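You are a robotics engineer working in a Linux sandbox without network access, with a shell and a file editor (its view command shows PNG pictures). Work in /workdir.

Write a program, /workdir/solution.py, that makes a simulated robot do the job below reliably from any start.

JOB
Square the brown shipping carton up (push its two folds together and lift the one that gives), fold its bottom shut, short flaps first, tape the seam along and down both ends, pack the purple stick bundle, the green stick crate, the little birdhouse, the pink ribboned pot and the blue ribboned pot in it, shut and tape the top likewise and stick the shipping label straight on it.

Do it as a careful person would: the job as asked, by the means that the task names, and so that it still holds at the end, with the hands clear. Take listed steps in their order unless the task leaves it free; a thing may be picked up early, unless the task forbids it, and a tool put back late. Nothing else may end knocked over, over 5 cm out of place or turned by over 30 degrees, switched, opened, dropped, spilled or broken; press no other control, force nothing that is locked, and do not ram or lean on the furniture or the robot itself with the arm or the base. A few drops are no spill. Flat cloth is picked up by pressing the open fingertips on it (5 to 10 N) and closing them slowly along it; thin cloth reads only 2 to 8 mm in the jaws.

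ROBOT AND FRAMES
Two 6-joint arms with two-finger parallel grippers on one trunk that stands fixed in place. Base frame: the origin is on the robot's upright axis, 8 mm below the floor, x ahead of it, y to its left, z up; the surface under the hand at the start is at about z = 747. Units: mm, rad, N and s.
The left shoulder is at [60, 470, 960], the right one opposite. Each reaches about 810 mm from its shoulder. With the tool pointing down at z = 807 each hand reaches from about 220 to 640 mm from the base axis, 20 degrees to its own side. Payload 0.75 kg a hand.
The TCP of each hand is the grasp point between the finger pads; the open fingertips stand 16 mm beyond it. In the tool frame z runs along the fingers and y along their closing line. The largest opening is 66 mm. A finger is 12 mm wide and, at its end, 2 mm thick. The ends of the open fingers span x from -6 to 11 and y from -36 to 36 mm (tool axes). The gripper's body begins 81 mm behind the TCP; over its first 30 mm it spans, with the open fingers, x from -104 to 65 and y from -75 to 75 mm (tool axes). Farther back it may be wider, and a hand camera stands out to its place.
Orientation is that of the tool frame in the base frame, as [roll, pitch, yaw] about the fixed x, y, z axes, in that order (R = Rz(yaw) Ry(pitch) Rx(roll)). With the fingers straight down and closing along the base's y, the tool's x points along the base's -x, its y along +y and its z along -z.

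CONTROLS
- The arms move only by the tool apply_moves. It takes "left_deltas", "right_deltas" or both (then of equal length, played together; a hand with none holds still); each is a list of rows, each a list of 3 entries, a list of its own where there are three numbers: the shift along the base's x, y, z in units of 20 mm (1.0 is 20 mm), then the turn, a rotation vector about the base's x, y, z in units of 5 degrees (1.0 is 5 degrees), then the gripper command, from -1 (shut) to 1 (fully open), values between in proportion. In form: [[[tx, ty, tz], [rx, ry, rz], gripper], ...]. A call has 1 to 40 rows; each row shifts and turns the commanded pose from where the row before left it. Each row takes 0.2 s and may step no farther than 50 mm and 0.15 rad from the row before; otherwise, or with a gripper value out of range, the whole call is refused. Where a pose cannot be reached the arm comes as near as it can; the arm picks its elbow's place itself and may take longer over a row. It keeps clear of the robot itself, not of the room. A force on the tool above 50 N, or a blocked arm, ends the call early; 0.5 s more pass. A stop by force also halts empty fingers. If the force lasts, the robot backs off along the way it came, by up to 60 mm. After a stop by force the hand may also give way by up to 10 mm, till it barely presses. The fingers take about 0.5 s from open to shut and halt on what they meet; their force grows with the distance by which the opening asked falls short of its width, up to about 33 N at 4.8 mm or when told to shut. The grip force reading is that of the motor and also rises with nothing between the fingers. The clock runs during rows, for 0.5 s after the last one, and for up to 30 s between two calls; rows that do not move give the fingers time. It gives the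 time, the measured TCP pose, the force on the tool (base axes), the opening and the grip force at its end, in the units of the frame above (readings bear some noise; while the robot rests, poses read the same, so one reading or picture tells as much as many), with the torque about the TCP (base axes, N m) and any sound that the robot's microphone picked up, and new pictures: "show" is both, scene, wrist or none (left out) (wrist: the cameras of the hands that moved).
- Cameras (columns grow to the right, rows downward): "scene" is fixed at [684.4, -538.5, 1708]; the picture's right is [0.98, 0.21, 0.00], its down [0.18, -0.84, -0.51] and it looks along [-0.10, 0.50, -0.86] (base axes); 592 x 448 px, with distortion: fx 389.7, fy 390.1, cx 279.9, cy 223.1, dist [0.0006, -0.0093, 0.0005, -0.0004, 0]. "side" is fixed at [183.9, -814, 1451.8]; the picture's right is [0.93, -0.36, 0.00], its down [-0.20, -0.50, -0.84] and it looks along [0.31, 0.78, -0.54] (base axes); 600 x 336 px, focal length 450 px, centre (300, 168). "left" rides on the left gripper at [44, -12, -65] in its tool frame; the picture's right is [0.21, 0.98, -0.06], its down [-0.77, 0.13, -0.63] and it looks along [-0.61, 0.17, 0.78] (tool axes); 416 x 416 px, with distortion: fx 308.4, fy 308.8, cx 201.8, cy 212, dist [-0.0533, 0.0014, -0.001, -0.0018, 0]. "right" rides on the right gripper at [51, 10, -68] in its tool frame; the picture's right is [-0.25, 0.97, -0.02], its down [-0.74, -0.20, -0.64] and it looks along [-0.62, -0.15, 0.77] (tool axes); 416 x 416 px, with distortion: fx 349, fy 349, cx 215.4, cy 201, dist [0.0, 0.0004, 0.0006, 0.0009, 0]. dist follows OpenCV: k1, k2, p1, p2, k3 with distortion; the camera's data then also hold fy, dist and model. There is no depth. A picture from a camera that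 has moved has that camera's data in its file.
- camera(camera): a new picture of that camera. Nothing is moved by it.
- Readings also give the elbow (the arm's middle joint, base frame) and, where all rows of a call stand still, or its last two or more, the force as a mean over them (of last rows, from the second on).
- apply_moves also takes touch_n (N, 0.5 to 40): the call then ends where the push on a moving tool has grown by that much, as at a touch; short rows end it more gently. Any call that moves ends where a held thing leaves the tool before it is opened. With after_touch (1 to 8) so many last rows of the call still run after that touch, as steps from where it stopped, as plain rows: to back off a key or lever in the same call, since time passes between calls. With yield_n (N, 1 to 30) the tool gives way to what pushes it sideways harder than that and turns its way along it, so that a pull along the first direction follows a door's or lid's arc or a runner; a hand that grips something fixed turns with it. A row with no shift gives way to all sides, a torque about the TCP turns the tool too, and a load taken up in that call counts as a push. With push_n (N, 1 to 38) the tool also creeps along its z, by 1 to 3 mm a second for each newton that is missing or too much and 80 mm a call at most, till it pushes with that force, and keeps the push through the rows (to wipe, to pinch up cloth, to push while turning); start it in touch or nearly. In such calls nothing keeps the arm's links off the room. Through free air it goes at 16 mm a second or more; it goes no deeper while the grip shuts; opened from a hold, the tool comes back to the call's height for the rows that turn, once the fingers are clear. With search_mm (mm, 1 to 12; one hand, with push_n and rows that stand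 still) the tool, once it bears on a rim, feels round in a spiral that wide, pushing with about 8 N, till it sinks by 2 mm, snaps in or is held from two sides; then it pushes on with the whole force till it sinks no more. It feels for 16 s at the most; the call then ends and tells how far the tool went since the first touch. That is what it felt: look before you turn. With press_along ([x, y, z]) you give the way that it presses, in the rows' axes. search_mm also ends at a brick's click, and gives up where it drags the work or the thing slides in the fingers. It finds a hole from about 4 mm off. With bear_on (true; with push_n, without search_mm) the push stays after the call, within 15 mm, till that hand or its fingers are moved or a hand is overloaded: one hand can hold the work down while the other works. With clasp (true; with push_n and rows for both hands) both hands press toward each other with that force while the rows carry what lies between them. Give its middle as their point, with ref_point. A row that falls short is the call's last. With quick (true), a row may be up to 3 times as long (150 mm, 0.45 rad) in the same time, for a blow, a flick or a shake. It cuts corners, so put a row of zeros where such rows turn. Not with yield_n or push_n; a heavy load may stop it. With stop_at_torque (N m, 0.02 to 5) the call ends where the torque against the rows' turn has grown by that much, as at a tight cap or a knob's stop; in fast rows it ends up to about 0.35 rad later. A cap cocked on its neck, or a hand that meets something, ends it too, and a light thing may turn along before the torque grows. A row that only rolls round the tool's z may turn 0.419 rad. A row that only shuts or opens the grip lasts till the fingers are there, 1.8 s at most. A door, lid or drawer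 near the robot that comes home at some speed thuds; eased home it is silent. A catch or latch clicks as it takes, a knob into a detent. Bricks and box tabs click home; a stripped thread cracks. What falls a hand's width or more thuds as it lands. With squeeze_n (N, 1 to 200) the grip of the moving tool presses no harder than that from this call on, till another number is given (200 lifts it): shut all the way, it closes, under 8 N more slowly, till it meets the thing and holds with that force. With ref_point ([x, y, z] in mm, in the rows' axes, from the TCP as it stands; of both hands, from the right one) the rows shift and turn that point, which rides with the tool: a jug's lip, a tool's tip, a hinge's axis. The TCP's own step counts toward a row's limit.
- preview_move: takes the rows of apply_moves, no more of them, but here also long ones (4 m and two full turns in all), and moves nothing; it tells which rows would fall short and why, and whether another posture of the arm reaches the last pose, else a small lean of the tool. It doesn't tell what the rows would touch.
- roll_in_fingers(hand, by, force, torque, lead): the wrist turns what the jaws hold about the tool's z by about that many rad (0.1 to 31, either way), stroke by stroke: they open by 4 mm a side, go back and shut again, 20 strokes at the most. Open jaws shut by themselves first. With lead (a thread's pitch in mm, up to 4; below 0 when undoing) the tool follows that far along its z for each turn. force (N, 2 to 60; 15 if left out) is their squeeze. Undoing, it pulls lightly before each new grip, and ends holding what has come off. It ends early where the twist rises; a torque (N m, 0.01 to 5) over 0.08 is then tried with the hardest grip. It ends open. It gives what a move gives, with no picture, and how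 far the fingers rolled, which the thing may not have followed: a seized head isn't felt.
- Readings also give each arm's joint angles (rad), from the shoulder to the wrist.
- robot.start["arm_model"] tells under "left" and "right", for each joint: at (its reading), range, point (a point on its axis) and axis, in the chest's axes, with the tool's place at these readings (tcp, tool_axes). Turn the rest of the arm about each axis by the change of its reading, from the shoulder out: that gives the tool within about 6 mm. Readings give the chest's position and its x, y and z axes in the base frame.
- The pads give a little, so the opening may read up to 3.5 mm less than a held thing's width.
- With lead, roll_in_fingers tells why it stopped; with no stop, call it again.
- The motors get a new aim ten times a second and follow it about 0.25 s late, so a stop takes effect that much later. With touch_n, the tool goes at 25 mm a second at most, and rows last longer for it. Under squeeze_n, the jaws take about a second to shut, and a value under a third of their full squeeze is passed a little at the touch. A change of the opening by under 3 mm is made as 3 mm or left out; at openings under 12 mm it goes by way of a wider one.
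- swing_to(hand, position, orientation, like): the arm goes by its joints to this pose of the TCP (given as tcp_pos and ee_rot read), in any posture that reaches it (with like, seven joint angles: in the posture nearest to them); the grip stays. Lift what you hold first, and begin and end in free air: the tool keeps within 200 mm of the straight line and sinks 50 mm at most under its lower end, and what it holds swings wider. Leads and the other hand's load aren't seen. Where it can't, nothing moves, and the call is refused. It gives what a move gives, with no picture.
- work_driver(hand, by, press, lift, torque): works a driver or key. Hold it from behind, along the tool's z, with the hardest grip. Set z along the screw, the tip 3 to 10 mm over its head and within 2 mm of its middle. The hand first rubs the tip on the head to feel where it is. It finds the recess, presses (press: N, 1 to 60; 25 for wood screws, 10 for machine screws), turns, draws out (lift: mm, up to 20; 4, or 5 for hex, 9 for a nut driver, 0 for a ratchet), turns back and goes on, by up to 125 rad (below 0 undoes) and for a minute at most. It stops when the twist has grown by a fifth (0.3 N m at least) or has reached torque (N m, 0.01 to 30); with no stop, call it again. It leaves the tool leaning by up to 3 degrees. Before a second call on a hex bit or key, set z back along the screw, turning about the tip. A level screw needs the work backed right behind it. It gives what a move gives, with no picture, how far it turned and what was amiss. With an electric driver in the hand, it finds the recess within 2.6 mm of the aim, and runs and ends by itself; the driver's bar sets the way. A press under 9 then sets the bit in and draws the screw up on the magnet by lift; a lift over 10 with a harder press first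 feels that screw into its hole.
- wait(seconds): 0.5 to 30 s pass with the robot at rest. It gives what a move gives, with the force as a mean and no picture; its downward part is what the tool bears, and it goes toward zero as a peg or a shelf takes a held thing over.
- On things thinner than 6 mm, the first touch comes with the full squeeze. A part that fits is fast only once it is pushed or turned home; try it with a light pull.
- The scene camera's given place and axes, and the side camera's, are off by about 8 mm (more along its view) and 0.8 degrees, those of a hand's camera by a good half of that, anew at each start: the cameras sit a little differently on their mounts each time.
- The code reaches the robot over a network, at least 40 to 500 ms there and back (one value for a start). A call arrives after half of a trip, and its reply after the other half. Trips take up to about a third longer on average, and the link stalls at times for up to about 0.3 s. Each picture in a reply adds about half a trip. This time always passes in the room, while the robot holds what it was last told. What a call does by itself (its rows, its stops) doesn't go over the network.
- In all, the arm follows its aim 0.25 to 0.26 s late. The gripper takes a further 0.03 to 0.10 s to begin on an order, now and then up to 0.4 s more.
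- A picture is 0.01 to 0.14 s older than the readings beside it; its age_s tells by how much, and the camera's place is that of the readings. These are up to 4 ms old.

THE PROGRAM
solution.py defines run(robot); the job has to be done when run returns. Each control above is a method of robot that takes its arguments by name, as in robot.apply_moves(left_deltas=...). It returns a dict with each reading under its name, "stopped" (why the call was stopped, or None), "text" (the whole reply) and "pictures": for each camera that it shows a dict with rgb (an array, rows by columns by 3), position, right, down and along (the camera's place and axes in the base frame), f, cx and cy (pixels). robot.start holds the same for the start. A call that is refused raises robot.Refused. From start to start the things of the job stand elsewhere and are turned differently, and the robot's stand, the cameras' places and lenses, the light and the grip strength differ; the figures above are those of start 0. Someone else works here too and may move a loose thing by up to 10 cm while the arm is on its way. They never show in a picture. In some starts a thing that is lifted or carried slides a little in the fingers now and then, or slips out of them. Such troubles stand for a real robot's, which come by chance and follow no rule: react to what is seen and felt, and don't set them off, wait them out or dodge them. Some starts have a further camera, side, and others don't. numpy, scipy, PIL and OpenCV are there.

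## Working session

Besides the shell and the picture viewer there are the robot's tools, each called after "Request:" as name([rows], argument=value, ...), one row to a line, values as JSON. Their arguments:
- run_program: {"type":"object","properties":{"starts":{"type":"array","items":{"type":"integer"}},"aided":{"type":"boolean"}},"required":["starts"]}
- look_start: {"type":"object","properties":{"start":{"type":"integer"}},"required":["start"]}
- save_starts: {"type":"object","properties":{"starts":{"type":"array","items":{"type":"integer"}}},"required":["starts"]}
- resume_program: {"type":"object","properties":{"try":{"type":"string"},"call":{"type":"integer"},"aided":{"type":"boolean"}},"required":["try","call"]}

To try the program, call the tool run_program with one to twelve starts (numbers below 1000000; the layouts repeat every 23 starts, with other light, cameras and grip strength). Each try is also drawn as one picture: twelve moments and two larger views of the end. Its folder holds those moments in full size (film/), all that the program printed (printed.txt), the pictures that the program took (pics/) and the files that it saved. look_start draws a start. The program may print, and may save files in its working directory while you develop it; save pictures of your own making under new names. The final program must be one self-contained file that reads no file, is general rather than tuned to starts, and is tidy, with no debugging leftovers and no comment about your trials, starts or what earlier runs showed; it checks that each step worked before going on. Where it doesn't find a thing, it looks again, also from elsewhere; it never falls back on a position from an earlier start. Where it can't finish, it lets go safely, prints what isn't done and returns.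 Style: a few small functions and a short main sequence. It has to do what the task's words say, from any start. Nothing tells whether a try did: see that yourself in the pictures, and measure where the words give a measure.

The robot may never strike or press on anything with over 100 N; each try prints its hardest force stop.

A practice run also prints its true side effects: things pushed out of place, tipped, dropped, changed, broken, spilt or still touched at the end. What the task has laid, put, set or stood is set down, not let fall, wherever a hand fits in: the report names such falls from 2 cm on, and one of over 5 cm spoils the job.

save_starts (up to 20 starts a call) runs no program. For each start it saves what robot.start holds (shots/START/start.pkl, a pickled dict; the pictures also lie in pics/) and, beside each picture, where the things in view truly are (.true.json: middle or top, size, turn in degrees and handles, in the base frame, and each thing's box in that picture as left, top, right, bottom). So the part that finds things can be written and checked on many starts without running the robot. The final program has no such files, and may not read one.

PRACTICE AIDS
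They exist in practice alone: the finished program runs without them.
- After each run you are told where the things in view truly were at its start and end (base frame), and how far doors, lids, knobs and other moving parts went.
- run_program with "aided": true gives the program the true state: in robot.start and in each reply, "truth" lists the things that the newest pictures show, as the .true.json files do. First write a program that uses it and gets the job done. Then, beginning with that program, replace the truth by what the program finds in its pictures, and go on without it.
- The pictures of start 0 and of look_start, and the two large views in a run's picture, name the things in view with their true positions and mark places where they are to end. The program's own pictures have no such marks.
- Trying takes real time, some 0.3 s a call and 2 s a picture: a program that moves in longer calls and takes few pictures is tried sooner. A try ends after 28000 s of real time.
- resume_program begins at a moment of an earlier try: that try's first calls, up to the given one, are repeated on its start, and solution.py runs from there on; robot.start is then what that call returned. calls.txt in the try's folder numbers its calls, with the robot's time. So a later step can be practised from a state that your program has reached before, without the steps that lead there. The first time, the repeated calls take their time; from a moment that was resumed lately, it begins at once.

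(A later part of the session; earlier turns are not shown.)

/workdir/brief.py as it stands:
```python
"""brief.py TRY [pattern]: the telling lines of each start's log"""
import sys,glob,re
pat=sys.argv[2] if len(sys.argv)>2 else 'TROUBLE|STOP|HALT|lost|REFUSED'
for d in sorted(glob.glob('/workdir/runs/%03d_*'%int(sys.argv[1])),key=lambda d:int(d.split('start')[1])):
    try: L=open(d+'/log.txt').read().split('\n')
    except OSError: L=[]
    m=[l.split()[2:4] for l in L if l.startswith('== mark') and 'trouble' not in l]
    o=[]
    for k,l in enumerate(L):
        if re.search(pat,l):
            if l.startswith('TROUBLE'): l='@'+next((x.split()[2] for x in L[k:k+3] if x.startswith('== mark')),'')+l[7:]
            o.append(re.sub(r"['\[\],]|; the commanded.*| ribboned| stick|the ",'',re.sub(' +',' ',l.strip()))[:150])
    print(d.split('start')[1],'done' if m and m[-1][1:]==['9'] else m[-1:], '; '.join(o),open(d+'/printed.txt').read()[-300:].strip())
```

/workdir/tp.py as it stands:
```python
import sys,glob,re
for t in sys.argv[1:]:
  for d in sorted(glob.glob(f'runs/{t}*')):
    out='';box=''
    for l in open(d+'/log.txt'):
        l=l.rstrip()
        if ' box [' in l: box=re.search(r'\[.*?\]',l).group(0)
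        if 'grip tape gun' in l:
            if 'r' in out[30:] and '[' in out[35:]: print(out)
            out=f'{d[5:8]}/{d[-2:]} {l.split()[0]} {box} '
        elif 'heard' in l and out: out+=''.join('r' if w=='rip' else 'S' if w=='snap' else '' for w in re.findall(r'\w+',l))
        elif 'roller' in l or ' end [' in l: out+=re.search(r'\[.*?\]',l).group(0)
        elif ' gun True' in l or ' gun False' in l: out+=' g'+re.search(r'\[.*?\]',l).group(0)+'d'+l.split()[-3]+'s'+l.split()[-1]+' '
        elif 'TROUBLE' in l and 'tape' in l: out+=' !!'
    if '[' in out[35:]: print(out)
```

Request:
run_program(starts=[70,72,74,78,104,106,109,112,113,67], aided=true)

```text
start 70: the program ran to its end; ended at 2794 s after 1270 calls; force stops 0; side effects: pc carton front top is still touched; pc gun is still touched; picture: runs/131_start70/film.png
truly, at the start (base frame, mm): brown shipping carton middle [472.0, 12.0, 752.0], turned -94.0 degrees; purple stick bundle middle [374.0, 332.0, 762.0], turned -7.0 degrees; brown shipping carton inside top [427.0, 15.0, 838.0], turned -94.0 degrees; green stick crate middle [583.0, 216.0, 766.0], turned -88.0 degrees; little birdhouse middle [483.0, 340.0, 781.0], turned -154.0 degrees; pink ribboned pot middle [639.0, 305.0, 780.0], turned -94.0 degrees; blue ribboned pot middle [352.0, 230.0, 780.0], turned 84.0 degrees; shipping label middle [643.0, -416.0, 825.0], turned -94.0 degrees; brown shipping carton back bottom flap middle [367.0, -151.0, 761.0], turned to 0.0 degrees (shut 90.0, open 0.0); brown shipping carton front bottom flap middle [378.0, 18.0, 752.0], turned to 0.0 degrees (shut 90.0, open 0.0); brown shipping carton left bottom flap middle [385.0, 53.0, 759.0], turned to 0.0 degrees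 (shut 90.0, open 0.0); brown shipping carton back wall middle [460.0, -157.0, 761.0], turned to 178.0 degrees (shut 90.0, open 0.0); brown shipping carton left wall middle [474.0, 47.0, 759.0], turned to 2.0 degrees (shut 90.0, open 0.0); brown shipping carton back top flap middle [554.0, -164.0, 761.0], turned to 0.0 degrees (shut 90.0, open 0.0); brown shipping carton front top flap middle [566.0, 6.0, 752.0], turned to 0.0 degrees (shut 90.0, open 0.0); brown shipping carton left top flap middle [564.0, 41.0, 759.0], turned to 0.0 degrees (shut 90.0, open 0.0)
truly, at the end (base frame, mm): brown shipping carton middle [452.0, 11.0, 802.0], turned -38.0 degrees; purple stick bundle middle [391.0, -65.0, 767.0], turned 81.0 degrees; brown shipping carton inside top [399.0, -58.0, 758.0], turned -38.0 degrees; green stick crate middle [458.0, -73.0, 773.0], turned -9.0 degrees; little birdhouse middle [348.0, -6.0, 788.0], turned 142.0 degrees; pink ribboned pot middle [331.0, -65.0, 787.0], turned 137.0 degrees; blue ribboned pot middle [433.0, -128.0, 788.0], turned -3.0 degrees; shipping label middle [643.0, -416.0, 825.0], turned -94.0 degrees; brown shipping carton front top flap middle [425.0, -24.0, 853.0], turned to 90.3 degrees (shut 90.0, open 0.0); red tape gun middle [601.0, -201.0, 924.0], turned 135.0 degrees; brown shipping carton left top flap middle [337.0, -10.0, 849.0], turned to 90.0 degrees (shut 90.0, open 0.0); brown shipping carton back top flap middle [373.0, -94.0, 853.0], turned to 90.1 degrees (shut 90.0, open 0.0); brown shipping carton left wall middle [303.0, 16.0, 802.0], turned to 89.3 degrees (shut 90.0, open 0.0); brown shipping carton front bottom flap middle [425.0, -24.0, 752.0], turned to 90.0 degrees (shut 90.0, open 0.0); brown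 shipping carton left bottom flap middle [337.0, -10.0, 755.0], turned to 89.7 degrees (shut 90.0, open 0.0); brown shipping carton back bottom flap middle [373.0, -94.0, 752.0], turned to 90.0 degrees (shut 90.0, open 0.0)
truly, parts that move: brown shipping carton back bottom flap turns from 90 (shut) to 0 (open) degrees: 0 at the start, -3.7 to 90.3 on the way, 90 at the end; brown shipping carton front bottom flap turns from 90 (shut) to 0 (open) degrees: 0 at the start, 0 to 90.3 on the way, 90 at the end; brown shipping carton left bottom flap turns from 90 (shut) to 0 (open) degrees: 0 at the start, -0.7 to 98.3 on the way, 89.7 at the end; brown shipping carton back wall turns from 90 (shut) to 0 (open) degrees: 178 at the start, 89.9 to 178 on the way, 90.7 at the end; brown shipping carton left wall turns from 90 (shut) to 0 (open) degrees: 2 at the start, 2 to 90.1 on the way, 89.3 at the end; brown shipping carton back top flap turns from 90 (shut) to 0 (open) degrees: 0 at the start, -83.7 to 90.3 on the way, 90.1 at the end; brown shipping carton front top flap turns from 90 (shut) to 0 (open) degrees: 0 at the start, -83.9 to 90.3 on the way, 90.3 at the end; brown shipping carton left top flap turns from 90 (shut) to 0 (open) degrees: 0 at the start, -77.5 to 98.5 on the way, 90 at the end

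start 72: the program ran to its end; ended at 1640 s after 744 calls; force stops 0; side effects: none; picture: runs/131_start72/film.png
truly, at the start (base frame, mm): brown shipping carton middle [426.0, 45.0, 751.0], turned -79.0 degrees; purple stick bundle middle [480.0, 260.0, 762.0], turned 16.0 degrees; brown shipping carton inside top [382.0, 36.0, 838.0], turned -79.0 degrees; green stick crate middle [330.0, 310.0, 766.0], turned 40.0 degrees; little birdhouse middle [627.0, 61.0, 781.0], turned -77.0 degrees; pink ribboned pot middle [587.0, 408.0, 780.0], turned 41.0 degrees; blue ribboned pot middle [626.0, 169.0, 780.0], turned 161.0 degrees; shipping label middle [665.0, -301.0, 825.0], turned -83.0 degrees; brown shipping carton back bottom flap middle [368.0, -140.0, 761.0], turned to 0.0 degrees (shut 90.0, open 0.0); brown shipping carton front bottom flap middle [334.0, 26.0, 751.0], turned to 0.0 degrees (shut 90.0, open 0.0); brown shipping carton back wall middle [460.0, -122.0, 761.0], turned to 178.0 degrees (shut 90.0, open 0.0); brown shipping carton left bottom flap middle [331.0, 61.0, 758.0], turned to 0.0 degrees (shut 90.0, open 0.0); brown shipping carton left wall middle [419.0, 79.0, 758.0], turned to 2.0 degrees (shut 90.0, open 0.0); brown shipping carton back top flap middle [552.0, -103.0, 761.0], turned to 0.0 degrees (shut 90.0, open 0.0); brown shipping carton front top flap middle [518.0, 63.0, 751.0], turned to 0.0 degrees (shut 90.0, open 0.0); brown shipping carton left top flap middle [507.0, 97.0, 758.0], turned to 0.0 degrees (shut 90.0, open 0.0)
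truly, at the end (base frame, mm): brown shipping carton middle [440.0, 7.0, 802.0], turned -48.0 degrees; purple stick bundle middle [476.0, 307.0, 762.0], turned 9.0 degrees; brown shipping carton inside top [375.0, -50.0, 757.0], turned -48.0 degrees; green stick crate middle [330.0, 310.0, 766.0], turned 40.0 degrees; little birdhouse middle [650.0, 0.0, 781.0], turned -75.0 degrees; pink ribboned pot middle [587.0, 408.0, 780.0], turned 41.0 degrees; blue ribboned pot middle [626.0, 169.0, 780.0], turned 161.0 degrees; shipping label middle [665.0, -301.0, 825.0], turned -83.0 degrees; brown shipping carton back top flap middle [292.0, -130.0, 885.0], turned to -40.8 degrees (shut 90.0, open 0.0); teal satin reel middle [423.0, -540.0, 758.0], turned -39.0 degrees; red tape gun middle [490.0, -374.0, 779.0], turned -35.0 degrees; brown shipping carton right top flap middle [476.0, -162.0, 883.0], turned to -37.6 degrees (shut 90.0, open 0.0); brown shipping carton left top flap middle [278.0, 57.0, 884.0], turned to -36.5 degrees (shut 90.0, open 0.0); brown shipping carton back wall middle [313.0, -112.0, 802.0], turned to 91.6 degrees (shut 90.0, open 0.0); orange satin reel middle [439.0, -660.0, 758.0], turned -119.0 degrees; brown shipping carton right wall middle [458.0, -143.0, 802.0], turned to 88.4 degrees (shut 90.0, open 0.0)
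truly, parts that move: brown shipping carton back bottom flap turns from 90 (shut) to 0 (open) degrees: 0 at the start, -3.6 to 90.3 on the way, 90 at the end; brown shipping carton front bottom flap turns from 90 (shut) to 0 (open) degrees: 0 at the start, 0 to 90.3 on the way, 90 at the end; brown shipping carton back wall turns from 90 (shut) to 0 (open) degrees: 178 at the start, 90.9 to 178 on the way, 91.6 at the end; brown shipping carton left bottom flap turns from 90 (shut) to 0 (open) degrees: 0 at the start, 0 to 97.2 on the way, 89.8 at the end; brown shipping carton left wall turns from 90 (shut) to 0 (open) degrees: 2 at the start, 2 to 89.1 on the way, 88.4 at the end; brown shipping carton back top flap turns from 90 (shut) to 0 (open) degrees: 0 at the start, -82.2 to 1.7 on the way, -40.8 at the end; brown shipping carton front top flap turns from 90 (shut) to 0 (open) degrees: 0 at the start, -81.4 to 3 on the way, -40.3 at the end; brown shipping carton left top flap turns from 90 (shut) to 0 (open) degrees: 0 at the start, -75.6 to 0 on the way, -36.5 at the end

start 74: the program ran to its end; ended at 2490 s after 1078 calls; force stops 0; side effects: none; picture: runs/131_start74/film.png
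truly, at the start (base frame, mm): brown shipping carton middle [429.0, 104.0, 733.0], turned -90.0 degrees; purple stick bundle middle [643.0, 146.0, 743.0], turned -100.0 degrees; brown shipping carton inside top [384.0, 105.0, 820.0], turned -90.0 degrees; green stick crate middle [353.0, 312.0, 747.0], turned 9.0 degrees; little birdhouse middle [646.0, 320.0, 762.0], turned -153.0 degrees; pink ribboned pot middle [451.0, 269.0, 762.0], turned 93.0 degrees; blue ribboned pot middle [412.0, 410.0, 762.0], turned -10.0 degrees; shipping label middle [690.0, -314.0, 806.0], turned -88.0 degrees; brown shipping carton left bottom flap middle [339.0, 140.0, 740.0], turned to 0.0 degrees (shut 90.0, open 0.0); brown shipping carton left wall middle [429.0, 139.0, 740.0], turned to 2.0 degrees (shut 90.0, open 0.0); brown shipping carton back bottom flap middle [334.0, -65.0, 743.0], turned to 0.0 degrees (shut 90.0, open 0.0); brown shipping carton front bottom flap middle [335.0, 105.0, 733.0], turned to 0.0 degrees (shut 90.0, open 0.0); brown shipping carton back wall middle [428.0, -66.0, 743.0], turned to 178.0 degrees (shut 90.0, open 0.0); brown shipping carton left top flap middle [519.0, 139.0, 740.0], turned to 0.0 degrees (shut 90.0, open 0.0); brown shipping carton front top flap middle [523.0, 104.0, 733.0], turned to 0.0 degrees (shut 90.0, open 0.0); brown shipping carton back top flap middle [522.0, -66.0, 743.0], turned to 0.0 degrees (shut 90.0, open 0.0)
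truly, at the end (base frame, mm): brown shipping carton middle [455.0, 26.0, 784.0], turned -40.0 degrees; purple stick bundle middle [425.0, -88.0, 750.0], turned -71.0 degrees; brown shipping carton inside top [399.0, -41.0, 739.0], turned -40.0 degrees; green stick crate middle [345.0, -7.0, 754.0], turned 3.0 degrees; little birdhouse middle [473.0, -51.0, 769.0], turned 172.0 degrees; pink ribboned pot middle [361.0, -73.0, 765.0], turned -78.0 degrees; blue ribboned pot middle [414.0, 9.0, 767.0], turned 11.0 degrees; shipping label middle [370.0, -58.0, 836.0], turned 51.0 degrees; red tape gun middle [451.0, -312.0, 760.0], turned -31.0 degrees; teal satin reel middle [485.0, -523.0, 739.0], turned -88.0 degrees; orange satin reel middle [493.0, -600.0, 739.0], turned -88.0 degrees; brown shipping carton back top flap middle [373.0, -76.0, 834.0], turned to 90.2 degrees (shut 90.0, open 0.0); brown shipping carton back wall middle [346.0, -109.0, 784.0], turned to 90.8 degrees (shut 90.0, open 0.0)
truly, parts that move: brown shipping carton left bottom flap turns from 90 (shut) to 0 (open) degrees: 0 at the start, 0 to 99.6 on the way, 89.7 at the end; brown shipping carton left wall turns from 90 (shut) to 0 (open) degrees: 2 at the start, 2 to 89.4 on the way, 89.2 at the end; brown shipping carton back bottom flap turns from 90 (shut) to 0 (open) degrees: 0 at the start, -4.4 to 90.3 on the way, 90 at the end; brown shipping carton front bottom flap turns from 90 (shut) to 0 (open) degrees: 0 at the start, -0.1 to 90.3 on the way, 90 at the end; brown shipping carton back wall turns from 90 (shut) to 0 (open) degrees: 178 at the start, 90.6 to 178 on the way, 90.8 at the end; brown shipping carton left top flap turns from 90 (shut) to 0 (open) degrees: 0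 at the start, -78 to 96.1 on the way, 89.9 at the end; brown shipping carton front top flap turns from 90 (shut) to 0 (open) degrees: 0 at the start, -81.1 to 90.3 on the way, 90.2 at the end; brown shipping carton back top flap turns from 90 (shut) to 0 (open) degrees: 0 at the start, -84.3 to 90.3 on the way, 90.2 at the end

start 78: the program ran to its end; ended at 3321 s after 1653 calls; force stops 0; side effects: none; picture: runs/131_start78/film.png
truly, at the start (base frame, mm): brown shipping carton middle [428.0, -75.0, 740.0], turned -80.0 degrees; purple stick bundle middle [654.0, -129.0, 750.0], turned 3.0 degrees; brown shipping carton inside top [384.0, -83.0, 827.0], turned -80.0 degrees; green stick crate middle [449.0, 122.0, 754.0], turned -139.0 degrees; little birdhouse middle [482.0, 278.0, 769.0], turned -1.0 degrees; pink ribboned pot middle [349.0, 119.0, 769.0], turned 18.0 degrees; blue ribboned pot middle [621.0, 177.0, 769.0], turned -132.0 degrees; shipping label middle [717.0, -431.0, 814.0], turned -98.0 degrees; orange satin reel middle [502.0, -736.0, 746.0], turned -87.0 degrees; teal satin reel middle [516.0, -656.0, 746.0], turned -127.0 degrees; ribbon post middle [503.0, -842.0, 792.0], turned -87.0 degrees; brown shipping carton left bottom flap middle [334.0, -57.0, 747.0], turned to 0.0 degrees (shut 90.0, open 0.0); brown shipping carton left wall middle [422.0, -41.0, 747.0], turned to 2.0 degrees (shut 90.0, open 0.0); brown shipping carton front bottom flap middle [336.0, -92.0, 740.0], turned to 0.0 degrees (shut 90.0, open 0.0); brown shipping carton left top flap middle [511.0, -25.0, 747.0], turned to 0.0 degrees (shut 90.0, open 0.0); red tape gun middle [467.0, -438.0, 767.0], turned -18.0 degrees
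truly, at the end (base frame, mm): brown shipping carton middle [446.0, 19.0, 791.0], turned -39.0 degrees; purple stick bundle middle [449.0, -66.0, 757.0], turned -9.0 degrees; brown shipping carton inside top [392.0, -49.0, 746.0], turned -39.0 degrees; green stick crate middle [355.0, -4.0, 761.0], turned 112.0 degrees; little birdhouse middle [426.0, -130.0, 777.0], turned -84.0 degrees; pink ribboned pot middle [417.0, -2.0, 772.0], turned 141.0 degrees; blue ribboned pot middle [356.0, -76.0, 772.0], turned 152.0 degrees; shipping label middle [362.0, -68.0, 844.0], turned 50.0 degrees; red tape gun middle [473.0, -438.0, 767.0], turned -18.0 degrees; brown shipping carton back top flap middle [364.0, -83.0, 842.0], turned to 89.6 degrees (shut 90.0, open 0.0); brown shipping carton back wall middle [337.0, -116.0, 791.0], turned to 90.2 degrees (shut 90.0, open 0.0)
truly, parts that move: brown shipping carton left bottom flap turns from 90 (shut) to 0 (open) degrees: 0 at the start, -0.9 to 95.9 on the way, 89.7 at the end; brown shipping carton left wall turns from 90 (shut) to 0 (open) degrees: 2 at the start, 2 to 90.4 on the way, 89.8 at the end; brown shipping carton front bottom flap turns from 90 (shut) to 0 (open) degrees: 0 at the start, 0 to 90.3 on the way, 90 at the end; brown shipping carton left top flap turns from 90 (shut) to 0 (open) degrees: 0 at the start, -77.2 to 95.3 on the way, 89.8 at the end; brown shipping carton back bottom flap turns from 90 (shut) to 0 (open) degrees: 0 at the start, -3.2 to 90.3 on the way, 90 at the end; brown shipping carton back wall turns from 90 (shut) to 0 (open) degrees: 178 at the start, 89.6 to 178 on the way, 90.2 at the end; brown shipping carton front top flap turns from 90 (shut) to 0 (open) degrees: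 0 at the start, -81.7 to 90.3 on the way, 90.1 at the end; light switch rocker turns from -7 (shut) to 7 (open) degrees: 7 at the start, 7 to 7 on the way, 7 at the end

start 104: the program ran to its end; ended at 2571 s after 1194 calls; force stops 0; side effects: none; picture: runs/131_start104/film.png
truly, at the start (base frame, mm): brown shipping carton middle [411.0, -45.0, 736.0], turned -89.0 degrees; purple stick bundle middle [348.0, 142.0, 747.0], turned -1.0 degrees; brown shipping carton inside top [366.0, -46.0, 823.0], turned -89.0 degrees; green stick crate middle [478.0, 143.0, 751.0], turned 172.0 degrees; little birdhouse middle [693.0, 225.0, 766.0], turned 152.0 degrees; pink ribboned pot middle [613.0, 132.0, 765.0], turned 163.0 degrees; blue ribboned pot middle [479.0, 243.0, 765.0], turned -62.0 degrees; shipping label middle [658.0, -422.0, 810.0], turned -87.0 degrees; brown shipping carton back bottom flap middle [318.0, -216.0, 746.0], turned to 0.0 degrees (shut 90.0, open 0.0); brown shipping carton front bottom flap middle [317.0, -46.0, 736.0], turned to 0.0 degrees (shut 90.0, open 0.0); brown shipping carton left bottom flap middle [320.0, -11.0, 743.0], turned to 0.0 degrees (shut 90.0, open 0.0); brown shipping carton back wall middle [412.0, -215.0, 746.0], turned to 178.0 degrees (shut 90.0, open 0.0); brown shipping carton left wall middle [410.0, -10.0, 743.0], turned to 2.0 degrees (shut 90.0, open 0.0); brown shipping carton back top flap middle [506.0, -215.0, 746.0], turned to 0.0 degrees (shut 90.0, open 0.0); brown shipping carton left top flap middle [500.0, -10.0, 743.0], turned to 0.0 degrees (shut 90.0, open 0.0); brown shipping carton front top flap middle [505.0, -45.0, 736.0], turned to 0.0 degrees (shut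 90.0, open 0.0)
truly, at the end (base frame, mm): brown shipping carton middle [439.0, 13.0, 787.0], turned -45.0 degrees; purple stick bundle middle [395.0, -100.0, 754.0], turned 102.0 degrees; brown shipping carton inside top [378.0, -48.0, 742.0], turned -45.0 degrees; green stick crate middle [328.0, 5.0, 758.0], turned -45.0 degrees; little birdhouse middle [457.0, -73.0, 773.0], turned 166.0 degrees; pink ribboned pot middle [335.0, -78.0, 770.0], turned 117.0 degrees; blue ribboned pot middle [403.0, -8.0, 770.0], turned -49.0 degrees; shipping label middle [344.0, -71.0, 840.0], turned 46.0 degrees; red tape gun middle [431.0, -458.0, 764.0], turned 42.0 degrees; brown shipping carton back top flap middle [348.0, -81.0, 838.0], turned to 90.2 degrees (shut 90.0, open 0.0); teal satin reel middle [408.0, -674.0, 743.0], turned -93.0 degrees; brown shipping carton back wall middle [317.0, -111.0, 787.0], turned to 90.7 degrees (shut 90.0, open 0.0)
truly, parts that move: brown shipping carton back bottom flap turns from 90 (shut) to 0 (open) degrees: 0 at the start, -4.3 to 90.3 on the way, 90 at the end; brown shipping carton front bottom flap turns from 90 (shut) to 0 (open) degrees: 0 at the start, -0.2 to 90.3 on the way, 90 at the end; brown shipping carton left bottom flap turns from 90 (shut) to 0 (open) degrees: 0 at the start, -0.1 to 95.6 on the way, 89.7 at the end; brown shipping carton back wall turns from 90 (shut) to 0 (open) degrees: 178 at the start, 90.6 to 178 on the way, 90.7 at the end; brown shipping carton left wall turns from 90 (shut) to 0 (open) degrees: 2 at the start, 2 to 89.4 on the way, 89.3 at the end; brown shipping carton back top flap turns from 90 (shut) to 0 (open) degrees: 0 at the start, -81.3 to 90.3 on the way, 90.2 at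 the end; brown shipping carton left top flap turns from 90 (shut) to 0 (open) degrees: 0 at the start, -75.9 to 91.7 on the way, 89.9 at the end; brown shipping carton front top flap turns from 90 (shut) to 0 (open) degrees: 0 at the start, -78.1 to 90.3 on the way, 90.1 at the end

start 106: the program ran to its end; ended at 2208 s after 1030 calls; force stops 0; side effects: none; picture: runs/131_start106/film.png
truly, at the start (base frame, mm): purple stick bundle middle [316.0, 257.0, 742.0], turned -125.0 degrees; brown shipping carton inside top [341.0, 38.0, 819.0], turned -91.0 degrees; green stick crate middle [396.0, 263.0, 746.0], turned -105.0 degrees; little birdhouse middle [527.0, 343.0, 761.0], turned 27.0 degrees; pink ribboned pot middle [372.0, 377.0, 761.0], turned 89.0 degrees; blue ribboned pot middle [613.0, 141.0, 761.0], turned -29.0 degrees; shipping label middle [611.0, -391.0, 806.0], turned -98.0 degrees; brown shipping carton back wall middle [382.0, -132.0, 742.0], turned to 178.0 degrees (shut 90.0, open 0.0); brown shipping carton back bottom flap middle [288.0, -130.0, 742.0], turned to 0.0 degrees (shut 90.0, open 0.0); brown shipping carton right bottom flap middle [291.0, -165.0, 735.0], turned to -0.0 degrees (shut 90.0, open 0.0); brown shipping carton front bottom flap middle [292.0, 40.0, 732.0], turned to 0.0 degrees (shut 90.0, open 0.0); brown shipping carton back top flap middle [475.0, -135.0, 742.0], turned to 0.0 degrees (shut 90.0, open 0.0); brown shipping carton left wall middle [386.0, 73.0, 739.0], turned to 2.0 degrees (shut 90.0, open 0.0); brown shipping carton left bottom flap middle [297.0, 75.0, 739.0], turned to 0.0 degrees (shut 90.0, open 0.0); brown shipping carton front top flap middle [479.0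, 35.0, 732.0], turned to 0.0 degrees (shut 90.0, open 0.0); brown shipping carton left top flap middle [476.0, 70.0, 739.0], turned to 0.0 degrees (shut 90.0, open 0.0)
truly, at the end (base frame, mm): brown shipping carton middle [448.0, 16.0, 783.0], turned -42.0 degrees; purple stick bundle middle [367.0, -45.0, 749.0], turned 109.0 degrees; brown shipping carton inside top [391.0, -49.0, 738.0], turned -42.0 degrees; green stick crate middle [451.0, -61.0, 753.0], turned 168.0 degrees; little birdhouse middle [422.0, -120.0, 769.0], turned 19.0 degrees; pink ribboned pot middle [308.0, -47.0, 768.0], turned -56.0 degrees; blue ribboned pot middle [394.0, 10.0, 768.0], turned 26.0 degrees; shipping label middle [357.0, -71.0, 835.0], turned 48.0 degrees; red tape gun middle [399.0, -357.0, 759.0], turned -4.0 degrees; teal satin reel middle [299.0, -553.0, 738.0], turned -82.0 degrees; orange satin reel middle [349.0, -615.0, 738.0], turned -96.0 degrees; brown shipping carton back top flap middle [363.0, -83.0, 833.0], turned to 90.2 degrees (shut 90.0, open 0.0); brown shipping carton back wall middle [334.0, -115.0, 783.0], turned to 90.5 degrees (shut 90.0, open 0.0); brown shipping carton right top flap middle [450.0, -102.0, 830.0], turned to 89.9 degrees (shut 90.0, open 0.0); ribbon post middle [333.0, -719.0, 784.0], turned -96.0 degrees
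truly, parts that move: brown shipping carton back wall turns from 90 (shut) to 0 (open) degrees: 178 at the start, 90.4 to 178 on the way, 90.5 at the end; brown shipping carton back bottom flap turns from 90 (shut) to 0 (open) degrees: 0 at the start, -3.7 to 90.3 on the way, 90 at the end; brown shipping carton right bottom flap turns from 90 (shut) to 0 (open) degrees: -0 at the start, -0.5 to 98.1 on the way, 89.7 at the end; brown shipping carton front bottom flap turns from 90 (shut) to 0 (open) degrees: 0 at the start, 0 to 90.3 on the way, 90 at the end; brown shipping carton back top flap turns from 90 (shut) to 0 (open) degrees: 0 at the start, -81.5 to 90.3 on the way, 90.2 at the end; brown shipping carton left wall turns from 90 (shut) to 0 (open) degrees: 2 at the start, 2 to 89.6 on the way, 89.5 at the end; brown shipping carton left bottom flap turns from 90 (shut) to 0 (open) degrees: 0 at the start, -0.5 to 96.4 on the way, 89.7 at the end; brown shipping carton front top flap turns from 90 (shut) to 0 (open) degrees: 0 at the start, -82 to 90.3 on the way, 90.2 at the end

start 109: the program ran to its end; ended at 2446 s after 1055 calls; force stops 0; side effects: none; picture: runs/131_start109/film.png
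truly, at the start (base frame, mm): brown shipping carton middle [445.0, 88.0, 736.0], turned -83.0 degrees; purple stick bundle middle [526.0, 286.0, 747.0], turned 154.0 degrees; brown shipping carton inside top [400.0, 82.0, 823.0], turned -83.0 degrees; green stick crate middle [582.0, 342.0, 751.0], turned 142.0 degrees; little birdhouse middle [645.0, 234.0, 766.0], turned 29.0 degrees; pink ribboned pot middle [732.0, 263.0, 765.0], turned 120.0 degrees; blue ribboned pot middle [416.0, 310.0, 765.0], turned 159.0 degrees; shipping label middle [658.0, -364.0, 810.0], turned -120.0 degrees; brown shipping carton back bottom flap middle [372.0, -92.0, 746.0], turned to 0.0 degrees (shut 90.0, open 0.0); brown shipping carton right bottom flap middle [380.0, -127.0, 739.0], turned to -0.0 degrees (shut 90.0, open 0.0); brown shipping carton front bottom flap middle [351.0, 76.0, 736.0], turned to 0.0 degrees (shut 90.0, open 0.0); brown shipping carton left wall middle [440.0, 123.0, 743.0], turned to 2.0 degrees (shut 90.0, open 0.0); brown shipping carton left top flap middle [530.0, 134.0, 743.0], turned to 0.0 degrees (shut 90.0, open 0.0); brown shipping carton left bottom flap middle [351.0, 112.0, 743.0], turned to 0.0 degrees (shut 90.0, open 0.0); brown shipping carton back wall middle [465.0, -81.0, 746.0], turned to 178.0 degrees (shut 90.0, open 0.0); brown shipping carton right wall middle [469.0, -116.0, 739.0], turned to 2.0 degrees (shut 90.0, open 0.0)
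truly, at the end (base frame, mm): brown shipping carton middle [447.0, 27.0, 787.0], turned -38.0 degrees; purple stick bundle middle [381.0, -50.0, 752.0], turned 79.0 degrees; brown shipping carton inside top [394.0, -41.0, 743.0], turned -38.0 degrees; green stick crate middle [448.0, -51.0, 758.0], turned 170.0 degrees; little birdhouse middle [335.0, 22.0, 773.0], turned -129.0 degrees; pink ribboned pot middle [428.0, -113.0, 772.0], turned 58.0 degrees; blue ribboned pot middle [321.0, -48.0, 772.0], turned 31.0 degrees; shipping label middle [366.0, -76.0, 840.0], turned 53.0 degrees; red tape gun middle [416.0, -338.0, 764.0], turned 0.0 degrees; teal satin reel middle [429.0, -553.0, 743.0], turned -94.0 degrees; orange satin reel middle [429.0, -632.0, 743.0], turned -94.0 degrees; brown shipping carton back top flap middle [369.0, -77.0, 838.0], turned to 90.1 degrees (shut 90.0, open 0.0); brown shipping carton back wall middle [342.0, -111.0, 787.0], turned to 90.8 degrees (shut 90.0, open 0.0)
truly, parts that move: brown shipping carton back bottom flap turns from 90 (shut) to 0 (open) degrees: 0 at the start, -4.3 to 90.3 on the way, 90 at the end; brown shipping carton right bottom flap turns from 90 (shut) to 0 (open) degrees: -0 at the start, -0 to 99.8 on the way, 89.7 at the end; brown shipping carton front bottom flap turns from 90 (shut) to 0 (open) degrees: 0 at the start, 0 to 90.3 on the way, 90 at the end; brown shipping carton left wall turns from 90 (shut) to 0 (open) degrees: 2 at the start, 2 to 90.1 on the way, 89.2 at the end; brown shipping carton left top flap turns from 90 (shut) to 0 (open) degrees: 0 at the start, -76.4 to 96 on the way, 89.9 at the end; brown shipping carton left bottom flap turns from 90 (shut) to 0 (open) degrees: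 0 at the start, 0 to 95.4 on the way, 89.7 at the end; brown shipping carton back wall turns from 90 (shut) to 0 (open) degrees: 178 at the start, 89.9 to 178 on the way, 90.8 at the end; brown shipping carton right wall turns from 90 (shut) to 0 (open) degrees: 2 at the start, 2 to 90.1 on the way, 89.2 at the end

start 112: the program ran to its end; ended at 2321 s after 947 calls; force stops 1, the hardest at 50 N; side effects: none; picture: runs/131_start112/film.png
truly, at the start (base frame, mm): brown shipping carton middle [458.0, 158.0, 749.0], turned -87.0 degrees; purple stick bundle middle [251.0, 405.0, 759.0], turned -99.0 degrees; brown shipping carton inside top [413.0, 156.0, 836.0], turned -87.0 degrees; green stick crate middle [340.0, 338.0, 763.0], turned -150.0 degrees; little birdhouse middle [537.0, 339.0, 778.0], turned 109.0 degrees; pink ribboned pot middle [451.0, 423.0, 778.0], turned -64.0 degrees; blue ribboned pot middle [614.0, 267.0, 778.0], turned 35.0 degrees; shipping label middle [663.0, -253.0, 823.0], turned -84.0 degrees; brown shipping carton back bottom flap middle [373.0, -17.0, 759.0], turned to 0.0 degrees (shut 90.0, open 0.0); brown shipping carton front bottom flap middle [364.0, 153.0, 749.0], turned to 0.0 degrees (shut 90.0, open 0.0); brown shipping carton back wall middle [467.0, -12.0, 759.0], turned to 178.0 degrees (shut 90.0, open 0.0); brown shipping carton left bottom flap middle [366.0, 188.0, 756.0], turned to 0.0 degrees (shut 90.0, open 0.0); brown shipping carton left wall middle [456.0, 193.0, 756.0], turned to 2.0 degrees (shut 90.0, open 0.0); brown shipping carton back top flap middle [560.0, -7.0, 759.0], turned to 0.0 degrees (shut 90.0, open 0.0); red tape gun middle [426.0, -252.0, 776.0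], turned 37.0 degrees; brown shipping carton front top flap middle [551.0, 163.0, 749.0], turned to 0.0 degrees (shut 90.0, open 0.0)
truly, at the end (base frame, mm): brown shipping carton middle [471.0, -27.0, 800.0], turned -46.0 degrees; purple stick bundle middle [388.0, -102.0, 766.0], turned 90.0 degrees; brown shipping carton inside top [409.0, -88.0, 755.0], turned -46.0 degrees; green stick crate middle [444.0, -90.0, 770.0], turned 179.0 degrees; little birdhouse middle [356.0, -16.0, 786.0], turned 136.0 degrees; pink ribboned pot middle [438.0, -152.0, 785.0], turned 36.0 degrees; blue ribboned pot middle [337.0, -83.0, 785.0], turned -99.0 degrees; shipping label middle [663.0, -253.0, 823.0], turned -84.0 degrees; brown shipping carton back top flap middle [343.0, -154.0, 893.0], turned to -9.4 degrees (shut 90.0, open 0.0); red tape gun middle [353.0, -308.0, 776.0], turned 3.0 degrees; teal satin reel middle [475.0, -478.0, 755.0], turned -84.0 degrees; brown shipping carton right top flap middle [474.0, -154.0, 878.0], turned to 42.5 degrees (shut 90.0, open 0.0); orange satin reel middle [489.0, -555.0, 755.0], turned -84.0 degrees; brown shipping carton back wall middle [348.0, -149.0, 800.0], turned to 90.4 degrees (shut 90.0, open 0.0); brown shipping carton right wall middle [495.0, -175.0, 800.0], turned to 89.6 degrees (shut 90.0, open 0.0); ribbon post middle [496.0, -660.0, 801.0], turned -84.0 degrees
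truly, parts that move: brown shipping carton back bottom flap turns from 90 (shut) to 0 (open) degrees: 0 at the start, -4.3 to 90.3 on the way, 90 at the end; brown shipping carton front bottom flap turns from 90 (shut) to 0 (open) degrees: 0 at the start, 0 to 90.3 on the way, 90 at the end; brown shipping carton back wall turns from 90 (shut) to 0 (open) degrees: 178 at the start, 90.1 to 178 on the way, 90.4 at the end; brown shipping carton left bottom flap turns from 90 (shut) to 0 (open) degrees: 0 at the start, 0 to 96.7 on the way, 89.7 at the end; brown shipping carton left wall turns from 90 (shut) to 0 (open) degrees: 2 at the start, 2 to 89.9 on the way, 89.6 at the end; brown shipping carton back top flap turns from 90 (shut) to 0 (open) degrees: 0 at the start, -83.8 to 7.5 on the way, -9.4 at the end; brown shipping carton front top flap turns from 90 (shut) to 0 (open) degrees: 0 at the start, -83.2 to 8.5 on the way, -9.6 at the end; brown shipping carton left top flap turns from 90 (shut) to 0 (open) degrees: 0 at the start, -76.7 to 37.4 on the way, 5.2 at the end

start 113: the program ran to its end; ended at 2393 s after 1079 calls; force stops 0; side effects: none; picture: runs/131_start113/film.png
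truly, at the start (base frame, mm): brown shipping carton middle [481.0, -27.0, 742.0], turned -94.0 degrees; purple stick bundle middle [361.0, 184.0, 752.0], turned 114.0 degrees; brown shipping carton inside top [437.0, -24.0, 829.0], turned -94.0 degrees; green stick crate middle [460.0, 145.0, 756.0], turned -65.0 degrees; little birdhouse middle [517.0, 250.0, 771.0], turned -66.0 degrees; pink ribboned pot middle [659.0, 250.0, 771.0], turned -178.0 degrees; blue ribboned pot middle [637.0, 122.0, 771.0], turned -100.0 degrees; shipping label middle [648.0, -456.0, 815.0], turned -94.0 degrees; brown shipping carton left bottom flap middle [394.0, 15.0, 749.0], turned to 0.0 degrees (shut 90.0, open 0.0); brown shipping carton back bottom flap middle [374.0, -189.0, 752.0], turned to 0.0 degrees (shut 90.0, open 0.0); brown shipping carton right bottom flap middle [375.0, -225.0, 745.0], turned to -0.0 degrees (shut 90.0, open 0.0); brown shipping carton front bottom flap middle [387.0, -20.0, 742.0], turned to 0.0 degrees (shut 90.0, open 0.0); brown shipping carton left wall middle [484.0, 8.0, 749.0], turned to 2.0 degrees (shut 90.0, open 0.0); brown shipping carton back wall middle [468.0, -196.0, 752.0], turned to 178.0 degrees (shut 90.0, open 0.0); brown shipping carton left top flap middle [573.0, 1.0, 749.0], turned to 0.0 degrees (shut 90.0, open 0.0); brown shipping carton back top flap middle [561.0, -204.0, 752.0], turned to 0.0 degrees (shut 90.0, open 0.0)
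truly, at the end (base frame, mm): brown shipping carton middle [448.0, 27.0, 793.0], turned -38.0 degrees; purple stick bundle middle [385.0, -53.0, 759.0], turned 82.0 degrees; brown shipping carton inside top [395.0, -42.0, 748.0], turned -38.0 degrees; green stick crate middle [448.0, -54.0, 763.0], turned -8.0 degrees; little birdhouse middle [336.0, 18.0, 778.0], turned -37.0 degrees; pink ribboned pot middle [324.0, -50.0, 778.0], turned 93.0 degrees; blue ribboned pot middle [427.0, -118.0, 778.0], turned -144.0 degrees; shipping label middle [362.0, -63.0, 845.0], turned 51.0 degrees; red tape gun middle [428.0, -414.0, 769.0], turned 54.0 degrees; teal satin reel middle [421.0, -641.0, 748.0], turned -94.0 degrees; brown shipping carton back top flap middle [370.0, -78.0, 843.0], turned to 90.2 degrees (shut 90.0, open 0.0); brown shipping carton back wall middle [343.0, -112.0, 793.0], turned to 90.6 degrees (shut 90.0, open 0.0)
truly, parts that move: brown shipping carton left bottom flap turns from 90 (shut) to 0 (open) degrees: 0 at the start, 0 to 94.7 on the way, 89.7 at the end; brown shipping carton back bottom flap turns from 90 (shut) to 0 (open) degrees: 0 at the start, -4.3 to 90.3 on the way, 90 at the end; brown shipping carton right bottom flap turns from 90 (shut) to 0 (open) degrees: -0 at the start, -0 to 93.3 on the way, 89.7 at the end; brown shipping carton front bottom flap turns from 90 (shut) to 0 (open) degrees: 0 at the start, -0.1 to 90.3 on the way, 90 at the end; brown shipping carton left wall turns from 90 (shut) to 0 (open) degrees: 2 at the start, 2 to 90.2 on the way, 89.4 at the end; brown shipping carton back wall turns from 90 (shut) to 0 (open) degrees: 178 at the start, 89.8 to 178 on the way, 90.6 at the end; brown shipping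 carton left top flap turns from 90 (shut) to 0 (open) degrees: 0 at the start, -74.2 to 93.1 on the way, 89.9 at the end; brown shipping carton back top flap turns from 90 (shut) to 0 (open) degrees: 0 at the start, -77.1 to 90.3 on the way, 90.2 at the end

start 67: the program ran to its end; ended at 2364 s after 1261 calls; force stops 0; side effects: none; picture: runs/131_start67/film.png
truly, at the start (base frame, mm): brown shipping carton middle [481.0, -27.0, 742.0], turned -94.0 degrees; purple stick bundle middle [361.0, 184.0, 752.0], turned 114.0 degrees; brown shipping carton inside top [437.0, -24.0, 829.0], turned -94.0 degrees; green stick crate middle [460.0, 145.0, 756.0], turned -65.0 degrees; little birdhouse middle [517.0, 251.0, 771.0], turned -66.0 degrees; pink ribboned pot middle [659.0, 250.0, 771.0], turned -178.0 degrees; blue ribboned pot middle [637.0, 122.0, 771.0], turned -100.0 degrees; shipping label middle [648.0, -456.0, 815.0], turned -94.0 degrees; brown shipping carton back bottom flap middle [374.0, -189.0, 752.0], turned to 0.0 degrees (shut 90.0, open 0.0); brown shipping carton front bottom flap middle [387.0, -20.0, 742.0], turned to 0.0 degrees (shut 90.0, open 0.0); brown shipping carton left bottom flap middle [394.0, 15.0, 749.0], turned to 0.0 degrees (shut 90.0, open 0.0); brown shipping carton back wall middle [468.0, -196.0, 752.0], turned to 178.0 degrees (shut 90.0, open 0.0); brown shipping carton left wall middle [484.0, 8.0, 749.0], turned to 2.0 degrees (shut 90.0, open 0.0); brown shipping carton back top flap middle [561.0, -204.0, 752.0], turned to 0.0 degrees (shut 90.0, open 0.0); brown shipping carton front top flap middle [575.0, -34.0, 742.0], turned to 0.0 degrees (shut 90.0, open 0.0); brown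 shipping carton left top flap middle [573.0, 1.0, 749.0], turned to 0.0 degrees (shut 90.0, open 0.0)
truly, at the end (base frame, mm): brown shipping carton middle [444.0, 26.0, 793.0], turned -38.0 degrees; purple stick bundle middle [362.0, -21.0, 759.0], turned -52.0 degrees; brown shipping carton inside top [390.0, -42.0, 748.0], turned -38.0 degrees; green stick crate middle [454.0, -57.0, 763.0], turned -7.0 degrees; little birdhouse middle [321.0, -51.0, 778.0], turned 38.0 degrees; pink ribboned pot middle [420.0, -116.0, 778.0], turned 97.0 degrees; blue ribboned pot middle [407.0, 3.0, 776.0], turned -23.0 degrees; shipping label middle [359.0, -67.0, 845.0], turned 51.0 degrees; red tape gun middle [428.0, -415.0, 769.0], turned 53.0 degrees; teal satin reel middle [421.0, -641.0, 748.0], turned -94.0 degrees; brown shipping carton back top flap middle [366.0, -79.0, 843.0], turned to 90.2 degrees (shut 90.0, open 0.0); brown shipping carton back wall middle [340.0, -113.0, 793.0], turned to 91.5 degrees (shut 90.0, open 0.0)
truly, parts that move: brown shipping carton back bottom flap turns from 90 (shut) to 0 (open) degrees: 0 at the start, -4.8 to 90.3 on the way, 90 at the end; brown shipping carton front bottom flap turns from 90 (shut) to 0 (open) degrees: 0 at the start, 0 to 90.3 on the way, 90 at the end; brown shipping carton left bottom flap turns from 90 (shut) to 0 (open) degrees: 0 at the start, 0 to 96.2 on the way, 89.7 at the end; brown shipping carton back wall turns from 90 (shut) to 0 (open) degrees: 178 at the start, 90.8 to 178 on the way, 91.5 at the end; brown shipping carton left wall turns from 90 (shut) to 0 (open) degrees: 2 at the start, 2 to 89.2 on the way, 88.5 at the end; brown shipping carton back top flap turns from 90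 (shut) to 0 (open) degrees: 0 at the start, -79.6 to 90.3 on the way, 90.2 at the end; brown shipping carton front top flap turns from 90 (shut) to 0 (open) degrees: 0 at the start, -85.3 to 90.3 on the way, 90.1 at the end; brown shipping carton left top flap turns from 90 (shut) to 0 (open) degrees: 0 at the start, -77 to 96.4 on the way, 89.9 at the end
```

```bash
cd /workdir; python3 brief.py 131 'TROUBLE|HALT|lost|STOP.*force' | cut -c1-190; python3 tp.py 131 | cut -c5-200
```

```text
67 done @845 a finger has met pink pot pack94 stow68 pick_up106 close_in94 expect23 
70 [['1049', '6']] lost at 0 2 80; @150 tape gun slipped from fingers make_room94 put_aside77 hoist133 go69 move56 play37 lose46; @443 tape does not cover seam and both ends seal11 tape_seam
72 [['506', '5']] @203 left arm has no room for its work make_room99 <genexpr>99 put_aside76 pick_up104 approach40 plan102 choose125; @590 goods find no room in carton pack92 stowage63; @638
74 done  
78 done @251 pink pot is not where it was make_room99 <genexpr>99 put_aside76 pick_up106 close_in90 expect23; @1187 tape does not cover seam and both ends seal11 tape_seam107 expect_tape53 e
104 done @696 little birdhouse is not where it was pack94 stow68 pick_up106 close_in90 expect23; lost at -1 1 91; @1012 tape gun slipped from fingers run_tape86 take_gun38 hoist133 go69 move
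106 done  
109 done  
112 [['800', '6']] !! STOP call 856 stopped in row 20 (left hand): force on tool passed its limit at 50 N (readings are from after the; @857 stopped in row 20 (left hand): force on tool pass
113 done  
04 364 [402 -37 874]  g[-2 -2 0]d-0s-0 rr[-2 -125 2]rrrr[-7 -44 13]rr[-10 21 12]rrrrr[-6 154 5]rr[-4 128 -46]S g[3 -4 0]d-1s-6 
04 1042 [382 -51 790]  g[-2 -3 0]d-0s-1 rr[-4 -125 0]rrrrr[-7 -42 15]rr[-4 22 15]rrrr[-6 155 8][-4 123 -43]rSr[-3 111 -41]S g[7 -5 0]d1s-9 
06 332 [391 -38 870]  g[-5 0 -4]d-4s-0 rr[-3 -130 1]rrr[-10 -44 11]rr[-8 23 11]rrrr[-7 154 7]rr[-4 131 -45]S g[-4 -2 -4]d-3s-3 
06 873 [387 -50 786]  g[4 -1 -2]d-0s-0 rr[-4 -129 -3]rrr[-5 -43 17]rr[-6 20 17]rrrr[-4 156 6]rrSr[-4 125 -45]S g[7 -5 0]d1s-8 
09 358 [390 -30 873]  g[2 -1 1]d-0s0 rr[-2 -136 -2]rrrr[-6 -45 14]rr[-3 20 14]rrrrr[-5 155 7]rr[-3 137 -42]S g[-1 -1 -2]d-0s-0 
09 893 [395 -42 789]  g[4 -3 4]d0s-1 rr[-4 -134 -3]rrrr[-4 -43 17]rr[-6 19 17]rrrrr[-5 156 7]rrSr[-6 132 -44]S g[4 -3 1]d1s-4 
12 336 [418 -32 883]  g[0 -2 0]d-3s1 rr[-2 -127 0]rrrrr[-5 -41 16]rr[-6 21 16]rrrr[-5 155 5]rr[-4 130 -47]S g[8 -2 2]d-1s-1 
13 380 [416 -36 884]  g[-2 -1 -6]d-0s-0 rr[-2 -129 0]rrrr[-6 -45 11]rr[-8 19 11]rrrrr[-5 156 7]rr[-4 134 -43]S g[-4 3 -3]d-0s-4 
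13 949 [393 -49 800]  g[-4 0 -8]d-3s1 rr[-3 -127 -1]rrrr[-7 -46 10]rr[-8 20 9]rrrr[-3 156 8]rr[-3 126 -42]S g[-3 2 -6]d-2s-5 
67 413 [388 -30 881]  g[2 -1 -6]d1s-0 rr[-2 -136 -3]rrrr[-7 -45 15]rr[-4 19 15]rrrrr[-5 155 6]rr[-2 137 -42]S g[3 3 -4]d0s-1 
67 1111 [389 -48 797]  g[-3 -1 -8]d-4s1 rr[-4 -133 -7]rrrr[-7 -44 10]rr[-8 21 11]rrrrr[-4 155 7]rr[-3 132 -44]S g[-3 3 -2]d-4s-2 
70 377 [415 -32 886]  g[0 -2 -6]d-5s0 r[-1 -124 1]Srrrr[-6 -43 14]rr[-8 22 14]rrrr[-4 156 6]r[-3 118 -46]S g[2 -5 2]d-2s-12  !!
70 484 [415 -35 886]  g[0 -1 -2]d-4s0 r[-2 -123 4]S[-6 -43 14] !!
70 532 [414 -35 886]  g[2 0 -1]d-1s0 rr[-8 -123 1]rrrr[-12 -42 15]rr[-14 23 15]rrrr[-11 156 6]rr[-10 127 -46]S g[3 -4 4]d-1s-9 
70 1139 [396 -56 802]  g[1 -1 -2]d-1s-0 rr[-10 -124 0]rrrr[-13 -44 14]rr[-15 21 13]rrr[-12 156 7][-13 118 -45]Sr[-11 111 -41]S g[11 -5 5]d1s-9  !!
70 1251 [396 -58 802]  g[0 -1 -4]d-4s0 [4 -123 0][5 -113 3] !!
72 386 [392 -31 888]  g[0 -4 1]d-1s0 rr[-4 -132 -4]rrrr[-8 -45 13]rr[-4 20 14]rrrr[-6 156 6]rr[-2 135 -43]S g[-1 -2 -2]d-2s-1 
74 361 [392 -34 869]  g[0 -3 -8]d-1s-1 rr[-2 -134 -4]rrrr[-8 -45 13]rr[-5 19 14]rrrrr[-6 155 6]rr[-3 136 -44]S g[-1 -3 -3]d-2s-0 
74 925 [389 -48 785]  g[-2 -3 -10]d-3s-1 rr[-4 -134 -3]rrrr[-8 -46 13]rr[-7 20 13]rrrrr[-5 156 7]rr[-4 132 -44]S g[1 -2 -4]d-2s-2 
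78 490 [407 -35 874]  g[2 -1 0]d-1s0 rr[-3 -126 2]rrrr[-6 -44 13]rr[-8 21 13]rrrr[-4 157 7]rr[-4 133 -44]S g[0 0 3]d-1s-3 
78 1113 [391 -58 791]  g[0 -1 2]d-1s0 rr[-2 -125 1]r[-10 -73 10]r[-7 14 17]rrS[-4 153 9]rrSr[-6 121 -44]S g[12 -5 6]d-1s-9  !!
78 1228 [394 -58 791]  g[-2 -1 0]d-1s1 rr[-3 -126 1]r[-8 -74 9]r[-5 15 16]rrS[-3 154 6]rrSr[-6 123 -44]S g[11 -5 5]d0s-10  !!
78 1354 [391 -58 791]  g[-2 -2 -2]d-1s0 rr[-11 -126 -1]r[-16 -74 8]r[-13 14 15]rrS[-11 156 8][-11 122 -43][-10 119 -38] !!
78 1420 [384 -56 791]  g[1 -1 2]d-0s1 rr[2 -125 0]r[-2 -72 10]r[0 14 17]S[2 156 6] !!
78 1486 [384 -56 791]  g[-2 -1 -2]d-1s0 rr[-3 -127 -4]rrrr[-6 -44 13]rr[-8 20 14]rrrr[-5 155 8]rrSr[-6 121 -43]S g[3 -3 2]d-0s-9 
```

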